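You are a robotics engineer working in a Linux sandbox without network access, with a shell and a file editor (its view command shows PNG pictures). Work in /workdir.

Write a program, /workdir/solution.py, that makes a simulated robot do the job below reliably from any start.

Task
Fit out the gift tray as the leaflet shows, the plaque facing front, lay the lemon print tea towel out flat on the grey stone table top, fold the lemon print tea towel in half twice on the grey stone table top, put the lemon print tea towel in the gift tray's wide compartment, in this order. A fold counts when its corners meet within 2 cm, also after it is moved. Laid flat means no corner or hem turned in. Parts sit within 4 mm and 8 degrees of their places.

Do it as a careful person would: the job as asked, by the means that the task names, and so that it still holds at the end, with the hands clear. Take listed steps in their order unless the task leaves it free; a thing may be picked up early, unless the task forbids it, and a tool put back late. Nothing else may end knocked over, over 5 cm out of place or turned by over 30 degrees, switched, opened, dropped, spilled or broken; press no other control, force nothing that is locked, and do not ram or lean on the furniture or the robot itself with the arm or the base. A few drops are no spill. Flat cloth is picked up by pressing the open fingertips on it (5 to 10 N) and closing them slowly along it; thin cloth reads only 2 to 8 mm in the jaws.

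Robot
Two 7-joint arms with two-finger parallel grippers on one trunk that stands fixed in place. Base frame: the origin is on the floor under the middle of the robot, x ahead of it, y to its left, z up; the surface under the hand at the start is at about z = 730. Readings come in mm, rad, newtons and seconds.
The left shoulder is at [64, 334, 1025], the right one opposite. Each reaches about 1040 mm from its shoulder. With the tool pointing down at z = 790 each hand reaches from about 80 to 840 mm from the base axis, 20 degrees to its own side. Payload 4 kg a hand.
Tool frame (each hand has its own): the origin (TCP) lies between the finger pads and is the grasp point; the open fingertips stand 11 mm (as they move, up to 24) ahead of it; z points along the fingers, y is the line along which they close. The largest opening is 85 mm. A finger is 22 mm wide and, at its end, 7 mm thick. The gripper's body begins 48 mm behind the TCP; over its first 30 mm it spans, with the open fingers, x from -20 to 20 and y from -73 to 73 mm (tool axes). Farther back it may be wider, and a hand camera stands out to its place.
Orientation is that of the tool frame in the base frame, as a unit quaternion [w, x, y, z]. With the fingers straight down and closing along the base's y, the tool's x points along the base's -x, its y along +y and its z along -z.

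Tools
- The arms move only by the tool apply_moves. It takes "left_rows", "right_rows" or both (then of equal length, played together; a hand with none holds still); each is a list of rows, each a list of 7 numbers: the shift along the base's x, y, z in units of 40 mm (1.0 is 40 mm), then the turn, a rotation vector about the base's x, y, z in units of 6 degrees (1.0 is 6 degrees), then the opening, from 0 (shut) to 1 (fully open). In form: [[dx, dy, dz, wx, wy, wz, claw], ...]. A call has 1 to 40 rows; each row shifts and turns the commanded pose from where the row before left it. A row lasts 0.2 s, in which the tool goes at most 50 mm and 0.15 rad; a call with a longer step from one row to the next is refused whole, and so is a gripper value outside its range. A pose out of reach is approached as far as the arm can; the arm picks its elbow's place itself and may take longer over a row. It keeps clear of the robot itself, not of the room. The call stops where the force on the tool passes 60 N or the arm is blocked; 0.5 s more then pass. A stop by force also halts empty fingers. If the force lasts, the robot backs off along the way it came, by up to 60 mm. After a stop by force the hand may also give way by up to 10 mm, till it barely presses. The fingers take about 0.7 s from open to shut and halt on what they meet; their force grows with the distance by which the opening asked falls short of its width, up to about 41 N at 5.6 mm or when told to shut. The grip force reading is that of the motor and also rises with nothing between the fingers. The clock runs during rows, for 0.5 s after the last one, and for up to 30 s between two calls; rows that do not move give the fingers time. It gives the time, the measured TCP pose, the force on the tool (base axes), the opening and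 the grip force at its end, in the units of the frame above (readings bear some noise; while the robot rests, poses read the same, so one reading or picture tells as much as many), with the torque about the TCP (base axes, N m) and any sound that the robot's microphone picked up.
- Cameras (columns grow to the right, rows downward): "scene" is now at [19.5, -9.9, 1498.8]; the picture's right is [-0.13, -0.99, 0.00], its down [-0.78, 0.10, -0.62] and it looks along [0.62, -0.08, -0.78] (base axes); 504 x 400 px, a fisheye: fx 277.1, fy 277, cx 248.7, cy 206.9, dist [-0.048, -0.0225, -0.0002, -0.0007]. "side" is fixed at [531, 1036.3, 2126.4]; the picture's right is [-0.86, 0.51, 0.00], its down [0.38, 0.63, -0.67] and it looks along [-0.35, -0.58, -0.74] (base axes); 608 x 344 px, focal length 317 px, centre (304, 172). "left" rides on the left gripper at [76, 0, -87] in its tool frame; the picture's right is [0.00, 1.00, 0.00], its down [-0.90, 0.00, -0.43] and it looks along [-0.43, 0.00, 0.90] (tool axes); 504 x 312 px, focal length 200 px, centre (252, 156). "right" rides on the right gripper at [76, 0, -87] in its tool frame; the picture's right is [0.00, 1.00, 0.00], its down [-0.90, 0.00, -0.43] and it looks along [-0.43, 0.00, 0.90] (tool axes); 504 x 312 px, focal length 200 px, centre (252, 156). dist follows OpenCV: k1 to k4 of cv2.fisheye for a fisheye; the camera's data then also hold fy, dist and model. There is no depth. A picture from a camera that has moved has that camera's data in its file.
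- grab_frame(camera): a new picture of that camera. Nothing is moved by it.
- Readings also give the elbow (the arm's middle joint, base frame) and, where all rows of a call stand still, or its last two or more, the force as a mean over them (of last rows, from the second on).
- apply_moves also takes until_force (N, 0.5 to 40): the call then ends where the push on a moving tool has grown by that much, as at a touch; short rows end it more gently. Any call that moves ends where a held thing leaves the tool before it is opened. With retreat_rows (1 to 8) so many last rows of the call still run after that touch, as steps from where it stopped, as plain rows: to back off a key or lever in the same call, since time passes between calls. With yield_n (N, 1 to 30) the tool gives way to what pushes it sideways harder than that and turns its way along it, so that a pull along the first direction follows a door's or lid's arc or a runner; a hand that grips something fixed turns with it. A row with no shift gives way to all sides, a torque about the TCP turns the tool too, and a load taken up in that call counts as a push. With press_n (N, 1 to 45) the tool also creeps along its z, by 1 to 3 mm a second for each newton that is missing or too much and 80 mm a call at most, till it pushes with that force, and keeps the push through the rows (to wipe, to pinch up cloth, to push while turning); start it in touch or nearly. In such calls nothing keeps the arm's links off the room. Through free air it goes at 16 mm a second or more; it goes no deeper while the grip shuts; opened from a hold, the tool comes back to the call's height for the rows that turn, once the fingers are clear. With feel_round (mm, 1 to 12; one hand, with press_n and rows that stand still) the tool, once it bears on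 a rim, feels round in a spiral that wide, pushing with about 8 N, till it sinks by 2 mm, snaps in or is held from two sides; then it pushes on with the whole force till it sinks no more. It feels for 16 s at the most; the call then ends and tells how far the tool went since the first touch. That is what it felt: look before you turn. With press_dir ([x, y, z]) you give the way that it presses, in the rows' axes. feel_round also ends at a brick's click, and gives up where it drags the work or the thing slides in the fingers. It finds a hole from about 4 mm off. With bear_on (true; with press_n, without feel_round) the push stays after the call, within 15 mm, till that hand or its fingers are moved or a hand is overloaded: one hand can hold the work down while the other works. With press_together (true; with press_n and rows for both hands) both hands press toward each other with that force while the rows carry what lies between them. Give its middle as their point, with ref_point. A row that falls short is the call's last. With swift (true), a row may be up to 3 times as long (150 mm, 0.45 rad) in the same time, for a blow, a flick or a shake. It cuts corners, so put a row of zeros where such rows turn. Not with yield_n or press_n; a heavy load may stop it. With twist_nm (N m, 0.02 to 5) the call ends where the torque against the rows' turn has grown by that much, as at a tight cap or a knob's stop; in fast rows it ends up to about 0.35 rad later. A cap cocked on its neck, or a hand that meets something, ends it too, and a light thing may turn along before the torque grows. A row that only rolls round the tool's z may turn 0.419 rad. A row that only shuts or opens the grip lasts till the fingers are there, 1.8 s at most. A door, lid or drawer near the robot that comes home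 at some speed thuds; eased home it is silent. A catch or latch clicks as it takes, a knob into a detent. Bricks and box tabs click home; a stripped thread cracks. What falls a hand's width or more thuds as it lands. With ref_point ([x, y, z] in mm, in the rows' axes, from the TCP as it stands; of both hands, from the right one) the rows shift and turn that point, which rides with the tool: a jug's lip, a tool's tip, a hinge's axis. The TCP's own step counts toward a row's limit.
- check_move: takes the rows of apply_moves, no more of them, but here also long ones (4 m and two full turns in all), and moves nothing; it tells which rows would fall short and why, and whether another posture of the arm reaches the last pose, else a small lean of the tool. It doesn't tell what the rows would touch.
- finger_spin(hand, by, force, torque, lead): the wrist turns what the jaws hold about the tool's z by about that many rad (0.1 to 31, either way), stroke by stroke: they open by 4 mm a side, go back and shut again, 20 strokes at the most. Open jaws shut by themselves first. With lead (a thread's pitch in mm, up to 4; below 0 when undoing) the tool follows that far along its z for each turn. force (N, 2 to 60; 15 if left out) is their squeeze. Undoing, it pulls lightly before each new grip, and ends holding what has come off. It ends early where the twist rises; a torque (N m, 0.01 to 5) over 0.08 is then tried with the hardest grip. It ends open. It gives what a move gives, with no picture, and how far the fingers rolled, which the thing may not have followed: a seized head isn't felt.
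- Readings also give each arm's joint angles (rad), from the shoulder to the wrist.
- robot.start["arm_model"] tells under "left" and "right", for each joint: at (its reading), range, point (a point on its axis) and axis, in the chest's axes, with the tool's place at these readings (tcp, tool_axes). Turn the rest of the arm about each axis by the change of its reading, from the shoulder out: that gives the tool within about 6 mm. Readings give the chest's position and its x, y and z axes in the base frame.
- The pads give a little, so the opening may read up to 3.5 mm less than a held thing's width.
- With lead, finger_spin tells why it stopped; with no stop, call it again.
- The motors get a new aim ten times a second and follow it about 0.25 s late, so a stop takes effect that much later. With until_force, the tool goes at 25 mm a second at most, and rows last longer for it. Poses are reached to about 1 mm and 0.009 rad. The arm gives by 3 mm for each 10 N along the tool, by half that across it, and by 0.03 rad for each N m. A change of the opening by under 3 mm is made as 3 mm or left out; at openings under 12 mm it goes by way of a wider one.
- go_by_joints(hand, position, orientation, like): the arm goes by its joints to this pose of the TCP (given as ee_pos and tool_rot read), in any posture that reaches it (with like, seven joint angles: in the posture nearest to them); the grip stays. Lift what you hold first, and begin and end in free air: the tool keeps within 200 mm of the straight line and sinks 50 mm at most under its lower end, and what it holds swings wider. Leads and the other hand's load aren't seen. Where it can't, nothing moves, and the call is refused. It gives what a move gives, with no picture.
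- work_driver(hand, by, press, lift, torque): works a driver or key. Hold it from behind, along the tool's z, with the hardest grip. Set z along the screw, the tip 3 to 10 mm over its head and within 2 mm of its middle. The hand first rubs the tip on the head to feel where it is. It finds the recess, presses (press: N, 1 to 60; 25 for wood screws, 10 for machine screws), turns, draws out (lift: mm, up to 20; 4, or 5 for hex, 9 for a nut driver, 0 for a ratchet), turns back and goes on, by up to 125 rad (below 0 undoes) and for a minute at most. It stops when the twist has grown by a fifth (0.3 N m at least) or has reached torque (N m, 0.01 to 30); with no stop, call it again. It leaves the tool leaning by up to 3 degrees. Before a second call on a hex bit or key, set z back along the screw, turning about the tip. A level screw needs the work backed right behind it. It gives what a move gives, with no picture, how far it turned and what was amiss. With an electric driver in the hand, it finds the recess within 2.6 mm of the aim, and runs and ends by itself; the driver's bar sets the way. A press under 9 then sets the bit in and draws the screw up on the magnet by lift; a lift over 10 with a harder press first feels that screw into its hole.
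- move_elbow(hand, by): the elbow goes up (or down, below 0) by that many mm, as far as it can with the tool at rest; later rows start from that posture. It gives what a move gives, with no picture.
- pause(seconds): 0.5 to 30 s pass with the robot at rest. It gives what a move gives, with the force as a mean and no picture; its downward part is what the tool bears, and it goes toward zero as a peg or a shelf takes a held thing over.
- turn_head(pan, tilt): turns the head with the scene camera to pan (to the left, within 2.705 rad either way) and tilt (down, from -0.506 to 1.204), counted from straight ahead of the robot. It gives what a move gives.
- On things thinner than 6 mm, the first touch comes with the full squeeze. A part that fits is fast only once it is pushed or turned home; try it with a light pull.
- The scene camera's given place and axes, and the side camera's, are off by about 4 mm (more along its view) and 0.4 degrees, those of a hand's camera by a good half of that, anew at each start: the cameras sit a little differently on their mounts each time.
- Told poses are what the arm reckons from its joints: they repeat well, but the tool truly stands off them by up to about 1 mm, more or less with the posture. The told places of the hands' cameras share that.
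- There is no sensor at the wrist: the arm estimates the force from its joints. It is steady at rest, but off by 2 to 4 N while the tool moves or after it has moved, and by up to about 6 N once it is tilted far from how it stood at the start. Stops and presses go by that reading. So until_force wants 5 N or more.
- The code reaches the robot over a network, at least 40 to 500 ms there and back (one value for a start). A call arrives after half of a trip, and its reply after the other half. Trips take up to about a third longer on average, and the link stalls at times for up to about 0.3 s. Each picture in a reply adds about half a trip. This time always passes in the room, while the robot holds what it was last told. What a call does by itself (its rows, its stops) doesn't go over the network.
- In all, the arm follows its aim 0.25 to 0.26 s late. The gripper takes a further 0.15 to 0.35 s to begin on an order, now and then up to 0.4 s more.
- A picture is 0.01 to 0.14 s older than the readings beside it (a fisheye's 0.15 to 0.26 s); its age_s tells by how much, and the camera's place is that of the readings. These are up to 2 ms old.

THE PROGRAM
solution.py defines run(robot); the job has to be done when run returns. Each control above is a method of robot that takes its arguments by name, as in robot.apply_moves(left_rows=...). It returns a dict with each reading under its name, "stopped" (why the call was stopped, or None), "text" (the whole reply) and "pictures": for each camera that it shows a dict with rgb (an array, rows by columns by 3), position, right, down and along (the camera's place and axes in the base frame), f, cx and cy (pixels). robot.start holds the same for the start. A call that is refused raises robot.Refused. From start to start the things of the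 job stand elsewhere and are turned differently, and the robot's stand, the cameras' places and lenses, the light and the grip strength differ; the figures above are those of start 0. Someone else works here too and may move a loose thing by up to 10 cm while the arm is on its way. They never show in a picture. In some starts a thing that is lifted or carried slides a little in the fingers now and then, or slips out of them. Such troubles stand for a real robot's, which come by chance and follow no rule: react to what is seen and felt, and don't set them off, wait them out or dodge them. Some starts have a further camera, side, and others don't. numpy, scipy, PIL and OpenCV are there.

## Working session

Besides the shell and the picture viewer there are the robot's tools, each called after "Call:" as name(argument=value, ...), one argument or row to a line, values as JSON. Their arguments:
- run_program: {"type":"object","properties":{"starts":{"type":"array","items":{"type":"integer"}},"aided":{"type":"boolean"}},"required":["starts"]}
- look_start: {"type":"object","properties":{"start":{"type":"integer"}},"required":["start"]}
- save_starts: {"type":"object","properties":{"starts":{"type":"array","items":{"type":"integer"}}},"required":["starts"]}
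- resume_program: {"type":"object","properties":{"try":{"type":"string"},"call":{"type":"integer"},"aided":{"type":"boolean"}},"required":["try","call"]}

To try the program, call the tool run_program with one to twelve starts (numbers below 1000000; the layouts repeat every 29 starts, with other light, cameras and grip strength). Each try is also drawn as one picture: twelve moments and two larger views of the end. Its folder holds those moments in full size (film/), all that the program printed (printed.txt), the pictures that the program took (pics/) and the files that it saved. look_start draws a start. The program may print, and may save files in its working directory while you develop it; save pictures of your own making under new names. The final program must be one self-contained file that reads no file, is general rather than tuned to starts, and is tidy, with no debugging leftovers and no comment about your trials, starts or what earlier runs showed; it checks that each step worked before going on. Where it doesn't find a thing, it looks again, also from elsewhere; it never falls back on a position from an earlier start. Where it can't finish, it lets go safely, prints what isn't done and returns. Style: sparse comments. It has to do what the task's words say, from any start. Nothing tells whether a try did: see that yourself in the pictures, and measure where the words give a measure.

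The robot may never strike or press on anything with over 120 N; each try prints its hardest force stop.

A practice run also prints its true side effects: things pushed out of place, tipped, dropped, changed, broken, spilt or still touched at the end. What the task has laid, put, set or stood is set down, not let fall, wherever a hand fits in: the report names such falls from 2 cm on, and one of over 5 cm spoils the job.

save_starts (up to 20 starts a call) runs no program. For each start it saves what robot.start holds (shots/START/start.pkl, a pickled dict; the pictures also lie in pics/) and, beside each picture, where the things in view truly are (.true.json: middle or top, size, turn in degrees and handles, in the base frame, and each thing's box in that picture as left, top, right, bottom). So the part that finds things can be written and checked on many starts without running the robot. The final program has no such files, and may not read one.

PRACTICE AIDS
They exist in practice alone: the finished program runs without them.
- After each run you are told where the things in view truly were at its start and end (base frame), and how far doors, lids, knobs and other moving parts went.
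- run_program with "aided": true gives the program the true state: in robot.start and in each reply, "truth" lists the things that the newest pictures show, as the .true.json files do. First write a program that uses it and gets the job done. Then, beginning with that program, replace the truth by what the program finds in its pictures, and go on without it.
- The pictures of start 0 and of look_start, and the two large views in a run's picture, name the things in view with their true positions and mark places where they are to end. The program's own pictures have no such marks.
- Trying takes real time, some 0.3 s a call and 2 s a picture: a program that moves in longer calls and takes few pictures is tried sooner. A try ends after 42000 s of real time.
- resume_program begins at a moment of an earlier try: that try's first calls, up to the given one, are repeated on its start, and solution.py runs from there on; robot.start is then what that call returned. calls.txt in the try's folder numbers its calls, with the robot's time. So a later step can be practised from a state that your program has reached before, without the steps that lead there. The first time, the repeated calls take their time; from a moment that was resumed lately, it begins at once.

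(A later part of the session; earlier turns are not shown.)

```bash
cd /workdir && wc -l src/*.py && cat src/a_rig.py src/b_cam.py src/c_arm.py
```

```text
   159 src/a_rig.py
    35 src/b_cam.py
   159 src/c_arm.py
   145 src/d_motion.py
   139 src/e_see.py
    94 src/f_fit.py
   211 src/g_scene.py
   232 src/h_parts.py
   231 src/i_fitter.py
    86 src/s_slide.py
   167 src/t_cloth.py
   304 src/u_towel.py
    92 src/v_fold.py
  2054 total
from contextlib import suppress
from itertools import product

import numpy as np
import cv2
from scipy import ndimage
from scipy.optimize import least_squares, minimize
from scipy.spatial.transform import Rotation

HANDS = ("left", "right")
JAW = 85.0
CAMERA_AT = np.array([76.0, 0.0, -87.0])
UP = np.array([0.0, 0.0, 1.0])


class Trouble(Exception):
    pass


class Slipped(Trouble):
    pass


class Lost(Trouble):
    pass


def other(h):
    return HANDS[h == "left"]


def unit(v):
    v = np.asarray(v, float)
    return v / np.maximum(np.linalg.norm(v, axis=-1, keepdims=True), 1e-9)


def norm(v):
    return float(np.linalg.norm(v))


def wrap(a):
    return (a + 180.0) % 360.0 - 180.0


def heading(v):
    return float(np.degrees(np.arctan2(v[1], v[0])))


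def direction(yaw):
    return np.array([np.cos(np.radians(yaw)), np.sin(np.radians(yaw)), 0.0])


def at(p, z):
    return np.array([p[0], p[1], z], float)


def turn(axis, degrees):
    return Rotation.from_rotvec(unit(axis) * np.radians(degrees)).as_matrix()


def rotvec(R):
    return Rotation.from_matrix(R).as_rotvec()


def tool(yaw, pitch=0.0, roll=0.0):
    """Fingers down, camera side toward yaw; pitch swings the fingertips toward the camera side."""
    down = np.diag([1.0, -1.0, -1.0])
    return turn(UP, yaw) @ turn([0, 1, 0], -pitch) @ turn([1, 0, 0], roll) @ down


class Rig:
    """The robot, with its newest readings and the poses that were last commanded."""

    def __init__(self, robot):
        self.robot = robot
        self.now = dict(robot.start)
        self.aim = {h: self.pose(h) for h in HANDS}
        self.claw = {h: float(np.clip(self.width(h) / JAW, 0, 1)) for h in HANDS}

    def call(self, name, **args):
        reply = getattr(self.robot, name)(**args)
        self.now.update(reply)
        self.reply = reply
        return reply

    def pos(self, h):
        return np.array(self.now[h + "_ee_pos"], float)

    def rot(self, h):
        w, x, y, z = self.now[h + "_tool_rot"]
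        return Rotation.from_quat([x, y, z, w]).as_matrix()

    def pose(self, h):
        return self.pos(h), self.rot(h)

    def width(self, h):
        return float(self.now[h + "_gripper_width"])

    def force(self, h):
        return np.array(self.now[h + "_contact_force"], float)

    def joints(self, h):
        return np.array(self.now[h + "_joint angles"], float)

    def play(self, tracks, **options):
        """Plays equally long lists of (position, rotation, claw), one entry a row."""
        n = len(next(iter(tracks.values())))
        for i in range(0, n, 40):
            rows = {}
            for h, track in tracks.items():
                p0, R0 = self.aim[h]
                rows[h + "_rows"] = []
                for p, R, claw in track[i:i + 40]:
                    row = [*((p - p0) / 40), *(np.degrees(rotvec(R @ R0.T)) / 6), np.clip(claw, 0, 1)]
                    rows[h + "_rows"].append([round(float(v), 5) for v in row])
                    p0, R0 = p, R
                self.aim[h], self.claw[h] = (p0, R0), claw
            reply = self.call("apply_moves", **rows, **options)
            stopped, short = reply["stopped"], "out of reach" in reply["text"]
            if short and not all(self.there(h, *self.aim[h], 10, 5) for h in tracks):
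                stopped = stopped or "out of reach"
            if stopped or short or "press_n" in options:
                for h in tracks:
                    self.aim[h] = self.pose(h)
            if stopped and "left the tool" in stopped:
                raise Slipped("a thing slips out of the fingers")
            if stopped:
                return stopped
        return None

    def move(self, goals, step=45.0, swing=8.0, **options):
        """Moves one or both hands through equally many waypoints (position, rotation[, claw])."""
        tracks = {h: [] for h in goals}
        last = {h: (*self.aim[h], self.claw[h]) for h in goals}
        for k in range(len(next(iter(goals.values())))):
            legs, n = {}, 1
            for h, way in goals.items():
                p0, R0, c0 = last[h]
                p = p0 if way[k][0] is None else np.asarray(way[k][0], float)
                R = R0 if way[k][1] is None else way[k][1]
                c = way[k][2] if len(way[k]) > 2 else c0
                w = rotvec(R @ R0.T)
                n = max(n, int(np.ceil(norm(p - p0) / step)), int(np.ceil(np.degrees(norm(w)) / swing)))
                legs[h], last[h] = (p0, R0, p, w, c), (p, R, c)
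            for h, (p0, R0, p, w, c) in legs.items():
                for t in np.arange(1, n + 1) / n:
                    tracks[h].append((p0 + t * (p - p0), Rotation.from_rotvec(t * w).as_matrix() @ R0, c))
        return self.play(tracks, **options)

    def go(self, h, p=None, R=None, claw=None, **options):
        return self.move({h: [(p, R, self.claw[h] if claw is None else claw)]}, **options)

    def grip(self, hands, opening, rows=1, **options):
        hands = [hands] if isinstance(hands, str) else hands
        return self.play({h: [(*self.aim[h], c) for c in np.linspace(self.claw[h], opening / JAW, rows + 1)[1:]]
                          for h in hands}, **options)

    def frame(self, camera):
        return self.call("grab_frame", camera=camera)["pictures"][camera]


def project(pic, points):
    """Pixels of base-frame points; far outside the picture for those behind the camera."""
    d = np.asarray(points, float) - pic["position"]
    x, y, z = d @ pic["right"], d @ pic["down"], d @ pic["along"]
    if pic.get("model") == "fisheye":
        r = np.hypot(x, y) + 1e-9
        t = np.arctan2(r, z)
        k = pic["dist"]
        s = t * (1 + k[0] * t ** 2 + k[1] * t ** 4 + k[2] * t ** 6 + k[3] * t ** 8) / r
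        seen = t < 1.05
    else:
        s = 1 / np.maximum(z, 1e-3)
        seen = z > 5
    uv = np.stack([pic["cx"] + pic["f"] * s * x, pic["cy"] + pic.get("fy", pic["f"]) * s * y], -1) - 0.5
    return np.where(seen[..., None], uv, -1e4)


def rays(pic, uv):
    uv = np.asarray(uv, float) + 0.5
    x, y = (uv[..., 0] - pic["cx"]) / pic["f"], (uv[..., 1] - pic["cy"]) / pic.get("fy", pic["f"])
    if pic.get("model") == "fisheye":
        r = np.hypot(x, y) + 1e-9
        k, t = pic["dist"], r
        for _ in range(12):
            t = np.minimum(r / (1 + k[0] * t ** 2 + k[1] * t ** 4 + k[2] * t ** 6 + k[3] * t ** 8), 1.4)
        x, y = x * np.tan(t) / r, y * np.tan(t) / r
    return x[..., None] * pic["right"] + y[..., None] * pic["down"] + pic["along"]


def on_level(pic, uv, z):
    """Where the rays through these pixels meet the level z."""
    d = rays(pic, uv)
    return pic["position"] + d * ((z - pic["position"][2]) / np.minimum(d[..., 2], -1e-3))[..., None]


UPPER_ARM, FOREARM, HAND_LENGTH = 421.0, 314.0, 310.0


class Place:
    """A frame: an origin, a heading, and how far its z is tilted toward that heading."""

    def __init__(self, origin, yaw, tilt=0.0, R=None):
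        self.origin = np.array(origin, float)
        self.R = Rotation.from_euler("ZY", [yaw, tilt], degrees=True).as_matrix() if R is None else R
        self.yaw = float(wrap(heading(self.R[:, 1]) - 90))
        self.tilt = float(np.degrees(np.arccos(np.clip(self.R[2, 2], -1, 1))))

    def inner(self, point, yaw=0.0):
        return Place(self.out(point), self.yaw + yaw)

    def moved(self, change):
        """Shifted along and turned about the base's axes (mm, degrees)."""
        return Place(self.origin + change[:3], 0, R=cv2.Rodrigues(np.radians(change[3:]))[0] @ self.R)

    def out(self, points):
        return np.asarray(points, float) @ self.R.T + self.origin

    def into(self, points):
        return (np.asarray(points, float) - self.origin) @ self.R


def box(place, low, high):
    """Signed distance to a box given in a frame."""
    middle, half = (np.add(low, high)) / 2, (np.subtract(high, low)) / 2

    def distance(points):
        d = np.abs(place.into(points) - middle) - half
        return np.linalg.norm(np.maximum(d, 0), axis=-1) + np.minimum(d.max(-1), 0)
    return distance


def easel(place, low, high, lean):
    """A box whose face toward -y leans back."""
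    block, normal = box(place, low, high), turn([1, 0, 0], -lean) @ [0, -1, 0]
    return lambda points: np.maximum(block(points), (place.into(points) - [0, low[1], 0]) @ normal)


def post(foot, radius, height):
    """Signed distance to an upright cylinder."""
    def distance(points):
        d = points - foot
        d = np.stack([np.hypot(d[..., 0], d[..., 1]) - radius, d[..., 2] - height], -1)
        return np.linalg.norm(np.maximum(d, 0), axis=-1) + np.minimum(d.max(-1), 0)
    return distance


def spheres(middles, radii):
    """Signed distance to a set of spheres."""
    return lambda points: (np.linalg.norm(points[..., None, :] - middles, axis=-1) - radii).min(-1)


def tip_ahead(opening):
    return 11 + 13.5 * np.sqrt(max(1 - (opening / JAW) ** 2.2, 0))


def hand_balls(opening):
    """Spheres (x, y, z, radius) that cover a hand, in its tool frame."""
    w, tip = opening / 2, tip_ahead(opening)
    half = [(x, w + 3.5, tip - z, 3.5) for x in (-7.5, 0, 7.5) for z in (3.5, 11, 19)]
    half += [(x, w + 7, tip - 30, 7) for x in (-6, 6)] + [(x, w + 10, tip - 45, 12) for x in (-7, 7)]
    knuckle = 52 + opening * 0.11
    half += [(x, (w + 10 + knuckle) / 2, tip - 60, 12) for x in (-8, 8)]
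    half += [(x, y, z, 12) for x in (-8, 8) for y in (knuckle, 30) for z in (-60, -78)] + [(58, 26, -160, 20)]
    balls = half + [(x, -y, z, r) for x, y, z, r in half]
    balls += [(0, 0, -66, 18), (0, 0, -105, 39), (0, 0, -135, 40), (78, 0, -100, 22), (55, 0, -115, 18)]
    return np.array(balls + [(0, 0, z, 48) for z in (-170, -205, -240, -275, -310)])


def split(R):
    """The yaw of the camera side and the lean, as a level rotation vector."""
    axis = np.cross(-UP, R[:, 2])
    lean = unit(axis) * np.arctan2(norm(axis), -R[2, 2])
    return heading(Rotation.from_rotvec(-lean).apply(R[:, 0])), lean


def joined(yaw, lean):
    return Rotation.from_rotvec(lean).as_matrix() @ tool(yaw)


class Arm:
    """What one arm can reach with its elbow up."""

    def __init__(self, hand, start):
        points = np.array(start["arm_model"][hand]["point"]) + start["chest position"]
        self.hand, self.shoulder = hand, at(points[0], points[1][2])

    def azimuth(self, p):
        return heading(p - self.shoulder)

    def elbow(self, wrist):
        line = wrist - self.shoulder
        d = np.clip(np.linalg.norm(line, axis=-1, keepdims=True), 120, UPPER_ARM + FOREARM - 0.1)
        along = (d * d + UPPER_ARM ** 2 - FOREARM ** 2) / (2 * d)
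        line = unit(line)
        return self.shoulder + along * line + np.sqrt(UPPER_ARM ** 2 - along ** 2) * unit(UP - line * line[..., 2:])

    def strain(self, p, R):
        """0 for an easy pose; from 1 on, a joint is too near its end. Takes arrays of poses too."""
        angle = lambda a, b: np.degrees(np.arccos(np.clip((a * b).sum(-1), -1, 1)))
        wrist = p - HAND_LENGTH * R[..., 2]
        out = wrist - self.shoulder
        fore, side = unit(wrist - self.elbow(wrist)), unit(np.cross(UP, out))
        hinge = unit(np.cross(fore, R[..., 2]) + 0.1 * side)
        hinge = hinge * np.where((hinge * side).sum(-1, keepdims=True) > 0, 1, -1)
        d, radius = np.linalg.norm(out, axis=-1), np.linalg.norm(out[..., :2], axis=-1)
        return np.max([0 * d, (d - 685) / 35, (315 - d) / 45, (220 - radius) / 70, (angle(fore, R[..., 2]) - 95) / 14,
                       (angle(-hinge, R[..., 1]) - 135) / 28, (angle(hinge, side) - 55) / 35], axis=0)

    def balls(self, p, R, opening):
        hand = hand_balls(opening)
        wrist = p - HAND_LENGTH * R[:, 2]
        elbow = self.elbow(wrist)
        links = np.vstack([np.linspace(wrist, elbow, 6)[1:], np.linspace(elbow, self.shoulder, 7)[1:]])
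        return np.vstack([hand[:, :3] @ R.T + p, links]), np.r_[hand[:, 3], np.full(len(links), 55.0)]

    def eased(self, point, R, ahead=0.0, axis=None, most=76):
        """The pose that puts a point this far ahead of the TCP in its place, leant from R no more than is needed."""
        axis = direction(self.azimuth(point) - 90) if axis is None else axis
        leans = np.arange(-most, most + 1, 2.0)
        Rs = Rotation.from_rotvec(np.radians(leans)[:, None] * axis).as_matrix() @ R
        ps = point - ahead * Rs[..., 2]
        k = np.argmin(np.maximum(self.strain(ps, Rs), 0.5) + np.abs(leans) / 2000)
        return ps[k], Rs[k]

    def bend(self, p, R):
        """Above 0 where the hand is bent down from the forearm."""
        wrist = p - HAND_LENGTH * R[:, 2]
        return np.cross(unit(wrist - self.elbow(wrist)), R[:, 2]) @ direction(self.azimuth(wrist) + 90)

    def between(self, a, b):
        """Poses between a and b that keep the wrist off the shoulder, and its joints off their ends."""
        ends = []
        for p, R in (a, b):
            wrist = p - HAND_LENGTH * R[:, 2]
            yaw, lean = split(turn(UP, -self.azimuth(wrist)) @ R)
            ends.append(np.r_[wrist[:2] - self.shoulder[:2], p[2], lean[:2], yaw, min(norm((wrist - self.shoulder)[:2]), 360)])
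        poses = self.through(ends)
        if len({self.bend(*pose) > 0 for pose in [a, b] + poses}) > 1:
            upright = np.array([1, 1, 1, 0, 1, 1, 1])
            poses = self.through([ends[0], ends[0] * upright, ends[1] * upright, ends[1]])
        return poses

    def through(self, states):
        """Poses through states of wrist x and y, height, sideways and forward lean, yaw, and least radius of the wrist."""
        poses = []
        for a, b in zip(states, states[1:]):
            n = int(max(norm((b - a)[:3]) / 10, norm((b - a)[3:5]) / 0.03, abs(b - a)[5] / 2)) + 1
            for x, y, z, sideways, forward, yaw, least in np.linspace(a, b, n, endpoint=False):
                R = turn(UP, heading((x, y))) @ joined(yaw, (sideways, forward, 0))
                wrist = self.shoulder + unit((x, y, 0)) * max(np.hypot(x, y), least)
                poses.append((at(wrist + HAND_LENGTH * R[:, 2], z), R))
        return poses[1:]
```

```bash
cd /workdir && cat src/d_motion.py src/e_see.py
```

```text
class Mover(Rig):
    """Moves that mind the arms' reach and the room."""

    def __init__(self, robot):
        super().__init__(robot)
        self.arm = {h: Arm(h, robot.start) for h in HANDS}
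        self.table = None
        self.solids = {}
        self.load = {}

    def floor(self):
        return self.table.origin[2]

    def room(self, points, only=None):
        """How far these points of the table lie from the named things, or from all and the table's front edge."""
        gaps = [distance(points) for name in only or self.solids if name != "arm" for distance in self.solids.get(name, [])]
        return np.min(gaps + [self.table.into(points)[..., 0] + 1000 * bool(only)], axis=0)

    def clearance(self, h, p, R, opening, skip=(), load=None):
        points, radii = self.arm[h].balls(p, R, opening)
        if load is not None:
            points, radii = np.vstack([points, load @ R.T + p]), np.r_[radii, np.zeros(len(load))]
        gaps = [(distance(points) - radii).min() for name, group in self.solids.items() if name not in skip
                for distance in group]
        return min(gaps, default=100.0)

    def apart(self, poses):
        (a, ra), (b, rb) = (self.arm[h].balls(*poses[h], 50) for h in HANDS)
        return float((np.linalg.norm(a[:, None] - b[None], axis=-1) - ra[:, None] - rb[None]).min())

    def cost(self, h, p, R, opening, skip=(), rises=(0,), room=12.0):
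        """Infinite for a pose out of reach or in collision; small for an easy one with room around it."""
        strain = max(self.arm[h].strain(p + rise * UP, R) for rise in rises)
        if strain >= 1:
            return np.inf
        gap = min(self.clearance(h, p + rise * UP, R, opening, skip) for rise in rises)
        return np.inf if gap < 1 else strain ** 2 + 3 * max(0, 1 - gap / room) ** 2

    def there(self, h, p, R, mm=6.0, degrees=3.0):
        return norm(self.pos(h) - p) < mm and np.degrees(norm(rotvec(R @ self.rot(h).T))) < degrees

    def raise_elbow(self, h, slack=60.0):
        p, R = self.pose(h)
        top = self.arm[h].elbow(p - HAND_LENGTH * R[:, 2])
        elbow = np.array(self.now[h + "_elbow"])
        if norm(top - elbow) > slack:
            self.call("move_elbow", hand=h, by=float(max(top[2] - elbow[2], 0) + 10))

    def unwind(self, h):
        """Brings a wrist that has rolled over back to its usual side."""
        joints = self.joints(h)
        if abs(joints[4]) < 1.9:
            return
        u, v, z = self.table.into(self.pos(h))
        self.aim[h] = self.pose(h)
        self.move({h: [(self.table.out([u, v, max(z, 200)]), None), (self.table.out([min(u, 300), max(v, -250), max(z, 200)]), None)]})
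        p = self.table.out([200, 250 if h == "left" else -120, 300])
        R = tool(self.arm[h].azimuth(p))
        x, y, z, w = Rotation.from_matrix(R).as_quat()
        try:
            self.call("go_by_joints", hand=h, position=p.tolist(), orientation=[w, x, y, z], like=list(self.robot.start[h + "_joint angles"]))
        except self.robot.Refused:
            raise Trouble(f"the {h} wrist cannot be turned back") from None
        self.aim[h] = self.pose(h)

    def route(self, h, p, R, height):
        p0, R0 = self.aim[h]
        a, b = (at(p0, max(p0[2], height)), R0), (at(p, max(p[2], height)), R)
        fine, kept = self.arm[h].between(a, b) + [b], [a]
        for pose, (q, S) in zip(fine, fine[1:]):
            if norm(q - kept[-1][0]) > 44 or np.degrees(norm(rotvec(S @ kept[-1][1].T))) > 7.9:
                kept.append(pose)
        return [a] + [self.dodged(h, *pose) for pose in kept[1:]] + [b, (np.asarray(p, float), R)]

    def dodged(self, h, p, R):
        """A pose on the way, shifted off the wall and the leaflet as far as is needed."""
        low = [name for name in self.solids if name not in ("room", "leaflet")]
        for shift in sorted(((u, v, 0) for u in range(-120, 61, 20) for v in range(0, 221, 20)), key=norm):
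            q = p + self.table.R @ shift
            if self.clearance(h, q, R, JAW, low, self.load.get(h)) > 18 and (not any(shift) or self.arm[h].strain(q, R) < 1):
                return q, R
        return p, R

    def stages(self, h, way):
        """The elbow drifts sideways as the hand turns, so near a wall the way is cut into short stages."""
        stages, turned = [[]], 0.0
        for (_, before, *_), pose in zip(way[:1] + way, way):
            elbow = self.arm[h].elbow(pose[0] - HAND_LENGTH * pose[1][:, 2])
            turned += np.degrees(norm(rotvec(pose[1] @ before.T)))
            if turned > max(20, (self.room(elbow, ["room"]) - 60) / 1.5):
                stages, turned = stages + [[]], 0.0
            stages[-1].append(pose)
        return stages

    def travel(self, h, p, R, height=0.0, opening=None, step=45.0):
        """Goes to a pose by way of the given height."""
        for attempt in range(3):
            self.unwind(h)
            claw = self.claw[h] if opening is None else opening / JAW
            way = [(q, S, claw) for q, S in self.route(h, p, R, height)]
            for k, stage in enumerate(self.stages(h, [way[0][:2]] + way[1:])):
                if k:
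                    self.raise_elbow(h, 25)
                stopped = self.move({h: stage}, step=step)
                if stopped:
                    break
            if self.there(h, p, R):
                return self.raise_elbow(h, 25 if self.room(np.array(self.now[h + "_elbow"]), ["room"]) < 170 else 60)
            self.aim[h] = self.pose(h)
            back = unit(at(self.arm[h].shoulder + [420, 0, 0] - self.pos(h), 0))
            self.go(h, self.pos(h) + 25 * back + [0, 0, 20 if self.pos(h)[2] < 1000 else -20])
            self.raise_elbow(h)
        raise Trouble(f"the {h} hand does not get to {np.round(p)}")

    def touch(self, h, p, force=6.0):
        """Moves toward p till something is met; tells whether it was."""
        return bool(self.go(h, p, until_force=force))

    def view_pose(self, h, target, distance, yaws=None, pitch=15.0):
        """A pose whose camera has the target in the part of the picture that the fingers leave free."""
        arm, best = self.arm[h], (np.inf, None)
        base = arm.azimuth(target)
        for rank, yaw in enumerate(base + np.arange(-150, 151, 30) if yaws is None else yaws):
            for extra in (0, -15, 15, 30, 45):
                R = tool(yaw, pitch + extra)
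                p = target - distance * (R @ unit([-0.22, 0, 1])) - R @ CAMERA_AT
                cost = self.cost(h, p, R, JAW, room=35) + abs(extra) / 25
                cost += np.degrees(norm(rotvec(R @ self.aim[h][1].T))) / 250 if yaws is None else rank / 10
                best = min(best, (cost, (p, R)), key=lambda b: b[0])
        if best[1] is None:
            raise Trouble(f"no view of {np.round(target)} for the {h} hand")
        return best[1]

    def look(self, h, target, distance, yaws=None, pitch=15.0):
        p, R = self.view_pose(h, np.asarray(target, float), distance, yaws, pitch)
        self.travel(h, p, R, min(p[2], 880), None if h in self.load else JAW)
        return self.frame(h)

    def park(self, h, wide=20):
        arm = self.arm[h]
        u, v, z = self.table.into(at(arm.shoulder + 420 * direction(wide if h == "left" else -wide), 1080))
        p = self.table.out([u, max(v, -440), z])
        self.travel(h, p, tool(arm.azimuth(p)), 880)


class Sheet:
    """A level grid for pictures drawn from straight above."""

    def __init__(self, place, low, high, step):
        self.place, self.low, self.step = place, np.array(low, float), step
        a, b = np.meshgrid(*(np.arange(low[i], high[i], step) for i in (0, 1)), indexing="ij")
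        self.points = place.out(np.stack([a, b, 0 * a], -1))

    def index(self, p):
        return (self.place.into(p)[..., :2] - self.low) / self.step

    def point(self, index):
        flat = np.asarray(index, float) * self.step + self.low
        return self.place.out(np.concatenate([flat, 0 * flat[..., :1]], -1))

    def sample(self, image, p):
        index = self.index(p)
        values = ndimage.map_coordinates(np.asarray(image, np.float32), index.reshape(-1, 2).T, order=1)
        return values.reshape(index.shape[:-1])

    def glare(self, colour):
        return cv2.GaussianBlur(colour[..., 2], (0, 0), 16 / self.step)

    def draw(self, pics, height=0.0):
        """Colours at this height, each from the picture that shows the spot best, and where there are any."""
        points = self.points + height * UP
        colour, best = np.ones(points.shape, np.float32), np.zeros(points.shape[:2])
        for pic in pics:
            uv = project(pic, points).astype(np.float32)
            line = pic["position"] - points
            far = np.linalg.norm(line, axis=-1)
            worth = cv2.remap(pic["free"], uv[..., 0], uv[..., 1], cv2.INTER_NEAREST) * (line[..., 2] / far) ** 2 / far
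            seen = cv2.remap(pic["colour"], uv[..., 0], uv[..., 1], cv2.INTER_CUBIC, borderMode=cv2.BORDER_REPLICATE)
            if len(pics) > 1:
                worth /= 1 + 60 * np.maximum(self.glare(seen) - 1.08, 0)
            colour[worth > best] = seen[worth > best]
            best = np.maximum(best, worth)
        return np.maximum(colour, 0.01), best > 0


def pixels(pic):
    rows, columns = pic["rgb"].shape[:2]
    return np.stack(np.meshgrid(np.arange(columns), np.arange(rows)), -1)


def free_of(pic, points, radii):
    """The pixels that none of these spheres cover."""
    small = rays(pic, pixels(pic)[1::3, 1::3])
    small /= np.linalg.norm(small, axis=-1, keepdims=True)
    line = points - pic["position"]
    far = np.linalg.norm(line, axis=-1)
    outside = far > radii + 12
    reach = np.cos(np.arcsin(radii[outside] / far[outside]))
    free = ~(small @ (line / far[:, None])[outside].T > reach).any(-1)
    free = cv2.erode(free.astype(np.uint8), np.ones((3, 3)))
    return cv2.resize(free, pic["rgb"].shape[1::-1], interpolation=cv2.INTER_NEAREST)


def grey_of(rgb):
    """The commonest nearly grey colour among these pixels."""
    rgb = rgb[(rgb.min(-1) > 40) & (rgb.max(-1) < 250)].astype(float)
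    cast = np.log(rgb[:, [0, 2]] / rgb[:, [1]])
    middle = np.zeros(2)
    for radius in (0.22, 0.12, 0.07, 0.05):
        near = np.linalg.norm(cast - middle, axis=1) < radius
        if near.sum() < 50:
            return np.full(3, 150.0)
        middle = np.median(cast[near], 0)
    return np.median(rgb[near], 0)


def tints(colour, blur=0.0):
    """How light, how much more yellow than blue, and how much more red than green."""
    r, g, b = np.moveaxis(cv2.GaussianBlur(colour, (0, 0), blur) if blur else colour, -1, 0)
    light = (r + g + b) / 3
    return light, ((r + g) / 2 - b) / (light + 0.05), (r - g) / (r + g + 0.1)


def disc(radius):
    r = max(int(round(radius)), 1)
    return cv2.getStructuringElement(cv2.MORPH_ELLIPSE, (2 * r + 1, 2 * r + 1))


def opened(mask, radius):
    return cv2.morphologyEx(mask.astype(np.uint8), cv2.MORPH_OPEN, disc(radius)) > 0


def closed(mask, radius):
    return cv2.morphologyEx(mask.astype(np.uint8), cv2.MORPH_CLOSE, disc(radius)) > 0


def near(mask, pixels_off):
    return cv2.distanceTransform((~mask).astype(np.uint8), cv2.DIST_L2, 5) <= pixels_off


def blobs(mask, least=1):
    """The connected parts of a mask, the largest first."""
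    labels, _ = ndimage.label(mask)
    sizes = np.bincount(labels.ravel())[1:]
    return [labels == i + 1 for i in np.argsort(-sizes)[:25] if sizes[i] >= least]


class Seer(Mover):
    """Adds to each picture its colours relative to the table's grey, and what the arms leave free."""

    def __init__(self, robot):
        super().__init__(robot)
        self.grey = {}

    def prepared(self, camera, pic):
        pic = dict(pic)
        for key in ("position", "right", "down", "along"):
            pic[key] = np.array(pic[key], float)
        points, radii = [], []
        for h in HANDS:
            (p, R), hand = self.pose(h), hand_balls(self.width(h))
            hand = hand[(hand[:, 2] > -90) | (h != camera)]
            points.append(hand[:, :3] @ R.T + p)
            radii.append(hand[:, 3] + (2 if h == camera else 8))
            if h != camera:
                joints = [p - HAND_LENGTH * R[:, 2], self.now[h + "_elbow"], self.arm[h].shoulder]
                points += [np.linspace(a, b, 12) for a, b in zip(joints, joints[1:])]
                radii.append(np.full(24, 58.0))
        pic["free"] = free_of(pic, np.vstack(points), np.concatenate(radii))
        spots = on_level(pic, pixels(pic)[::3, ::3], self.floor())
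        bare = (box(self.table, (20, -570, -5), (600, 570, 5))(spots) < 0) & (self.room(spots + UP) > 20)
        rgb = pic["rgb"][::3, ::3][bare & (pic["free"][::3, ::3] > 0)]
        if camera not in self.grey:
            self.grey[camera] = grey_of(rgb)
        colour = rgb / self.grey[camera]
        grey = colour[np.ptp(colour, axis=1) < 0.07 * colour[:, 1], 1]
        level = np.median(grey) if len(grey) > 500 else 1.0
        pic["colour"] = (pic["rgb"] / self.grey[camera] / level).astype(np.float32)
        return pic

    def frame(self, camera):
        return self.prepared(camera, super().frame(camera))
```

```bash
cd /workdir && cat src/f_fit.py src/g_scene.py
```

```text
def sampled(image, uv):
    """Values of an image at pixels; 0 outside it."""
    flat = uv.reshape(-1, 2).astype(np.float32)
    padded = np.resize(flat, (-(-len(flat) // 1024), 1024, 2))
    return cv2.remap(np.asarray(image, np.float32), padded, None, cv2.INTER_LINEAR).ravel()[:len(flat)].reshape(uv.shape[:-1])


def ramp(value, low, high):
    return np.clip((value - low) / (high - low), 0, 1)


def grid_of(*axes):
    return np.stack(np.meshgrid(*axes, indexing="ij"), -1).reshape(-1, len(axes)).astype(float)


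def turns(axis, degrees):
    return Rotation.from_rotvec(np.radians(degrees)[:, None] * np.asarray(axis, float)).as_matrix()


def laid_out(guesses, points):
    """Points as they lie in each of the frames (x, y, yaw)."""
    return points @ turns(UP, guesses[:, 2]).transpose(0, 2, 1) + (guesses * [1, 1, 0])[:, None]


def best_of(score, guesses):
    values = np.concatenate([score(part) for part in np.array_split(guesses, len(guesses) // 1500 + 1)])
    return guesses[values.argmax()]


def climb(score, guess, steps, halvings=4):
    """Pattern search for the highest score; gives the place and the score."""
    moves = grid_of(*[(0, -step, step) for step in steps])
    for _ in range(40):
        values = score(guess + moves)
        guess = guess + moves[values.argmax()]
        if values.argmax() == 0:
            moves, halvings = moves / 2, halvings - 1
            if halvings < 0:
                break
    return guess, float(values.max())


def edge(a, b, normal, count):
    """Probes (point, normal) along a straight edge."""
    return np.c_[np.linspace(a, b, count), np.tile(unit(normal), (count, 1))]


def rectangle(middle, half, counts, outward=1):
    probes = []
    for axis, sign in ((0, 1), (0, -1), (1, 1), (1, -1)):
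        out, along = sign * np.eye(3)[axis], np.eye(3)[1 - axis] * (half[1 - axis] - 2)
        probes.append(edge(middle + out * half[axis] - along, middle + out * half[axis] + along, outward * out, counts[axis]))
    return np.vstack(probes)


def contrast(views, place, probes, reach):
    """Scores frames (x, y, yaw within place) by how the images fall across the probes."""
    sides = np.vstack([probes[:, :3] - reach * probes[:, 3:], probes[:, :3] + reach * probes[:, 3:]])

    def score(guesses):
        points, total = place.out(laid_out(guesses, sides)), 0
        for pic, image in views:
            uv = project(pic, points).reshape(len(guesses), 2, -1, 2)
            values = sampled(image, uv)
            total = total + (np.tanh(3 * (values[:, 0] - values[:, 1])) * sampled(pic["free"], uv).min(1)).mean(1)
        return total / len(views)
    return score


def falls(pic, image, points, normals, reach):
    """Where along each normal the image falls most steeply, and whether it does so clearly and in full view."""
    steps = np.linspace(-reach, reach, 33)
    uv = project(pic, points[:, None] + steps[:, None] * normals[:, None])
    values = sampled(image, uv)
    fall = -ndimage.gaussian_filter1d(values, 2.0, axis=1, order=1, mode="nearest")
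    peak = np.maximum(fall - 0.7 * fall.max(1, keepdims=True), 1e-12) * (abs(np.arange(33) - fall.argmax(1)[:, None]) < 6)
    offsets = peak @ steps / peak.sum(1)
    return offsets, (sampled(pic["free"], uv).min(1) > 0.99) & (fall.max(1) > 0.012) & (abs(offsets) < 0.8 * reach)


def snapped(views, place, probes, reaches):
    """Moves a frame till its probes lie on edges; gives it with each view's edge points and which of them fit."""
    for reach in reaches:
        points, normals = place.out(probes[:, :3]), probes[:, 3:] @ place.R.T
        offsets, clear = map(np.array, zip(*(falls(pic, image, points, normals, reach) for pic, image in views)))
        slope = np.c_[normals[:, :2], np.radians(np.cross(points - place.origin, normals)[:, 2])]
        shift = np.zeros(3)
        for scale in (1, 0.5, 0.25, 0.15, 0.15):
            weight = clear / (1 + ((offsets - slope @ shift) / (scale * reach)) ** 2) ** 2
            shift = np.linalg.solve(slope.T * weight.sum(0) @ slope + 0.3 * np.eye(3), slope.T @ (weight * offsets).sum(0))
        place = Place(place.origin + at(shift, 0), place.yaw + shift[2])
    return place, points + offsets[..., None] * normals, clear & (abs(offsets - slope @ shift) < 0.25 * reach)


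LEVEL = 730.0
TABLE_DEEP, TABLE_HALF = 800.0, 600.0
TABLE_EDGES = np.vstack([edge([0, -560, 0], [0, 560, 0], [-1, 0, 0], 29), edge([30, TABLE_HALF, 0], [700, TABLE_HALF, 0], [0, 1, 0], 16)])
LEAFLET_EDGES = np.vstack([edge([-195, -96, 3], [195, -96, 3], [0, -135, -262], 10),
                           edge([-210, -85, 24], [-210, 20, 228], [-1, 0, 0], 8), edge([210, -85, 24], [210, 20, 228], [1, 0, 0], 6)])
BOARD_HALF, BOARD_TOP = np.array([85.0, 140.0]), 8.0
BOARD_EDGES = rectangle(6 * UP, BOARD_HALF, (22, 14))
TRAY_FLOOR, INSERT_TOP, TRAY_TOP = 6.0, 18.0, 36.0
RINGS = {"blue": (100, -98), "yellow": (100, -40), "green": (100, 18), "orange": (100, 76)}
RING_RADIUS = 23.2
SLOT, GROOVES = (100, 116), (54, 0)
TRAY_EDGES = np.vstack([np.r_[at(ring, INSERT_TOP) + RING_RADIUS * direction(a), -direction(a)]
                        for ring in RINGS.values() for a in range(0, 360, 10)])
TRAY_RIM = rectangle(TRAY_TOP * UP, (150, 138), (24, 24))
HUES = {"blue": (238, 42, 0.18), "green": (115, 42, 0.18), "yellow": (53, 13, 0.4), "orange": (29, 12, 0.66),
        "wood": (27, 14, 0.25)}


def likeness(colour, name, saturation=None):
    """From 0 to 1: how much each pixel has the named colour."""
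    if name == "brown":
        r, g, b = np.moveaxis(np.log(cv2.GaussianBlur(colour, (0, 0), 0.8) + 0.03), -1, 0)
        return ramp(r - g, 0.09, 0.21) * ramp(r - 2 * g + b - 0.06 * np.maximum(r, -1), -0.04, 0.04) * ramp(g - b, -0.04, 0.04)
    hue, width, least = HUES[name]
    least = saturation or least
    hsv = cv2.cvtColor(colour, cv2.COLOR_RGB2HSV)
    return ramp(-abs(wrap(hsv[..., 0] - hue)), -1.2 * width, -0.8 * width) * ramp(hsv[..., 1], least - 0.1, least + 0.1)


def stone(colour):
    light, yellow, red = tints(colour)
    return ramp(-np.hypot(yellow, 3 * red), -0.45, -0.08) * ramp(light, 0.35, 0.8)


def remounted(pic, mount):
    """The picture with its camera shifted (mm) and turned (degrees) in its own axes."""
    axes = np.array([pic["right"], pic["down"], pic["along"]])
    right, down, along = Rotation.from_rotvec(np.radians(mount[3:])).as_matrix() @ axes
    return dict(pic, position=pic["position"] + mount[:3] @ axes, right=right, down=down, along=along)


class Surveyor(Seer):
    """Finds the table and what stands on it."""

    def __init__(self, robot):
        super().__init__(robot)
        self.table = Place([250, -250, LEVEL], 0)
        self.tray = self.board = None
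        self.mount = np.zeros(6)

    def frame(self, camera):
        pic = super().frame(camera)
        return remounted(pic, self.mount) if camera == "right" else pic

    def gaze(self, target):
        line = target - self.robot.start["pictures"]["scene"]["position"]
        self.call("turn_head", pan=float(np.radians(heading(line))), tilt=float(min(np.arctan2(-line[2], norm(line[:2])), 1.2)))
        return self.frame("scene")

    def table_in(self, pics):
        views, base = [(pic, stone(pic["colour"])) for pic in pics], Place(LEVEL * UP, 0)
        guesses = grid_of(np.arange(100, 450, 25), np.arange(-750, 400, 25), np.arange(-21, 22, 3))
        guess = best_of(contrast(views, base, TABLE_EDGES[::2], 35), guesses)
        guess, _ = climb(contrast(views, base, TABLE_EDGES, 16), guess, (12, 12, 1.5), 2)
        place, _, fits = snapped(views, Place(at(guess, LEVEL), guess[2]), TABLE_EDGES, (24, 14))
        return place if min(fits.any(0)[:29].sum(), fits.any(0)[29:].sum()) > 5 else None

    def set_table(self, place):
        """The table stands in a corner of the room; in front of it, the side wall has a door."""
        self.table = place
        self.solids["room"] = [box(place, (-2000, -1500, -800), (2000, -TABLE_HALF, 2000)),
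                               box(place, (-2000, -1500, -800), (-80, 160 - TABLE_HALF, 2000)),
                               box(place, (TABLE_DEEP - 40, -1500, -800), (2000, 2000, 2000))]

    def leaflet_in(self, pics):
        views = [(pic, np.log(np.clip(ndimage.grey_closing(pic["colour"][..., 0], 5), 0.7, 2))) for pic in pics]
        guesses = grid_of(np.arange(420, 721, 20), np.arange(-440, 441, 20), np.arange(-130, -49, 8))
        guess = best_of(contrast(views, self.table, LEAFLET_EDGES, 18), guesses)
        guess, _ = climb(contrast(views, self.table, LEAFLET_EDGES, 14), guess, (8, 8, 3), 1)
        guess, score = climb(contrast(views, self.table, LEAFLET_EDGES, 7), guess, (6, 6, 2), 2)
        return Place(self.table.out(at(guess, 0)), self.table.yaw + guess[2]), score

    def tray_in(self, pic):
        """Looks for the row of coloured rings; a ring with its part in it counts half."""
        middle = on_level(pic, [pic["cx"], 0.75 * pic["cy"]], self.floor())
        sheet = Sheet(Place(middle, 0), (-330, -330), (330, 330), 3)
        colour, seen = sheet.draw([pic], INSERT_TOP)
        radius = 3 * np.hypot(*np.mgrid[-11:12, -11:12])
        ring, around = abs(radius - 19.5) < 3.5, abs(radius - 29) < 3.5
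        maps = [cv2.filter2D(likeness(colour, name, 0.35) * seen, -1, ring / ring.sum() - around / around.sum()) for name in RINGS]
        maps = [np.minimum(m, 0.6) * cv2.filter2D(stone(colour) * seen, -1, around / around.sum()) for m in maps]
        best = (-np.inf,)
        for yaw in range(0, 360, 2):
            shifts = Place([0, 0, 0], yaw).out([at(ring, 0) for ring in RINGS.values()]) / sheet.step
            total = sum(np.roll(m, -np.round(shift[:2]).astype(int), (0, 1)) for m, shift in zip(maps, shifts))
            best = max(best, (total.max(), total.argmax(), yaw))
        return self.tray_near(pic, Place(sheet.point(np.unravel_index(best[1], seen.shape)), best[2]))

    def tray_near(self, pic, place):
        return snapped([(pic, pic["colour"].min(-1))], place, TRAY_EDGES, (7, 5, 4))

    def tray_by_rim(self, pic):
        """Looks for the wooden rim near the tray's last place; this works with the rings covered too."""
        views = [(pic, likeness(pic["colour"], "wood"))]
        guesses = grid_of(np.arange(-126, 127, 7), np.arange(-126, 127, 7), np.arange(-30, 31, 3))
        guess = best_of(contrast(views, self.tray, TRAY_RIM[1::3], 6), guesses)
        return snapped(views, self.tray.inner(at(guess, 0), guess[2]), TRAY_RIM, (10, 8))

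    def board_in(self, pic):
        sheet = Sheet(self.table, (5, 15 - TABLE_HALF), (TABLE_DEEP - 10, TABLE_HALF - 20), 3)
        colour, seen = sheet.draw([pic], BOARD_TOP)
        seen &= self.room(sheet.points + UP, ("tray", "leaflet")) > 60
        for saturation in (0.25, 0.15):
            for blob in blobs(closed(opened((likeness(colour, "wood", saturation) > 0.5) & seen, 2), 4), 2000)[:1]:
                views, middle = [(pic, likeness(pic["colour"], "wood", saturation))], Place(sheet.points[blob].mean(0), self.table.yaw)
                guesses = grid_of(np.arange(-42, 43, 7), np.arange(-42, 43, 7), np.arange(-180, 0, 4))
                guess = best_of(contrast(views, middle, BOARD_EDGES[::2], 9), guesses)
                place, _, fits = snapped(views, Place(middle.out(at(guess, 0)), middle.yaw + guess[2]), BOARD_EDGES, (14, 8))
                if fits.mean() > 0.4:
                    return place
        return None

    def set_tray(self, place):
        self.tray = place
        blocks = [((-150, -138), (150, 138), TRAY_FLOOR), ((58, -138), (150, 138), INSERT_TOP),
                  ((-150, -138), (-142, 138), TRAY_TOP), ((142, -138), (150, 138), TRAY_TOP),
                  ((-150, -138), (150, -130), TRAY_TOP), ((-150, 130), (150, 138), TRAY_TOP)]
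        self.solids["tray"] = [box(place, (*low, -50), (*high, top)) for low, high, top in blocks]

    def follow_tray(self, pic):
        """Tells whether the tray shows about where it was."""
        place, _, fits = self.tray_near(pic, self.tray)
        if fits.mean() > 0.3:
            self.set_tray(place)
        return fits.mean() > 0.3

    def set_board(self, place):
        self.board = place
        blocks = [(-BOARD_HALF, BOARD_HALF, BOARD_TOP), ((46, -112), (74, -84), 20), ((46, 84), (74, 112), 20),
                  ((-66, 108), (10, 136), 20)]
        self.solids["board"] = [box(place, (*low, -50), (*high, top)) for low, high, top in blocks]

    def overview(self, v, u=220, yaw=0, h="right"):
        yaws = self.table.yaw + yaw + np.array([0, -15, 15, -30, 30, -45, 45, -60, 60])
        return self.look(h, self.table.out([u, v, 0]), 400, yaws, 12)

    def find_tray(self):
        first = -380 if self.tray is None else max(self.table.into(self.tray.origin)[1], -380)
        for v, u in ((first, 190), (-300, 300), (0, 220), (380, 220)):
            pic = self.overview(v, u)
            place, _, fits = self.tray_in(pic)
            if fits.mean() > (0.6 if self.tray is None else 0.3):
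                self.set_tray(place)
                return pic
        raise Trouble("the tray is not to be seen")

    def find_board(self):
        for v, u, yaw in ((385, 190, 85), (300, 280, 60), (0, 220, 0), (-380, 220, 0)):
            pic = self.overview(v, u, yaw)
            place = self.board_in(pic) or self.board
            if place:
                self.set_board(place)
                return pic
        raise Trouble("the board with the parts is not to be seen")

    def survey(self):
        """Gives a picture of the board."""
        self.park("left", 55)
        scenes = []
        for pan in (-20, 0, -45):
            scenes.append(self.gaze(at(560 * direction(pan), LEVEL)))
            table = self.table_in(scenes)
            if table:
                break
        else:
            raise Trouble("the table is not to be seen")
        self.set_table(table)
        pics = [self.find_tray()]
        scenes.append(self.gaze(table.out([400, -150, 0])))
        pics.append(self.find_board())
        scenes.append(self.frame("scene"))
        self.set_table(snapped([(pic, stone(pic["colour"])) for pic in pics], table, TABLE_EDGES, (30, 12, 8))[0])
        self.leaflet = self.leaflet_in(scenes)[0]
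        self.solids["leaflet"] = [easel(self.leaflet, (-215, -104, -50), (215, 96, 270), 26)]
        self.calibrate(pics[0])
        pic = remounted(pics[1], self.mount)
        self.set_board(self.board_in(pic) or self.board)
        return pic

    def calibrate(self, overview):
        """Learns how the right camera sits on its mount by looking at the rings with the hand turned several ways."""
        p, pics = self.tray.out([45, 0, 125]), [overview]
        yaws = sorted(self.tray.yaw + np.arange(0, 360, 90), key=lambda yaw: wrap(yaw - self.arm["right"].azimuth(p)))
        for yaw in yaws:
            if self.cost("right", p, tool(yaw), JAW) < 2.5:
                self.travel("right", p, tool(yaw))
                pics.append(self.frame("right"))
        marks, rings = [], TRAY_EDGES[:, :3] + RING_RADIUS * TRAY_EDGES[:, 3:]
        for pic in pics:
            _, points, fits = self.tray_in(pic)
            marks.append((pic, project(pic, points[fits]), rings[fits[0]]))

        def misses(x):
            tray = self.tray.inner(at(x[6:8], 0), x[8])
            spots = [on_level(remounted(pic, x[:6]), uv, self.floor() + INSERT_TOP) - tray.out(ring) for pic, uv, ring in marks]
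            return np.r_[np.linalg.norm(np.vstack(spots), axis=1) - RING_RADIUS - x[9], x[:3] / 3, x[3:6] * 3, x[9] * 3]
        x = least_squares(misses, np.zeros(10), loss="soft_l1").x
        self.mount = x[:6]
        self.set_tray(self.tray.inner(at(x[6:8], 0), x[8]))
```

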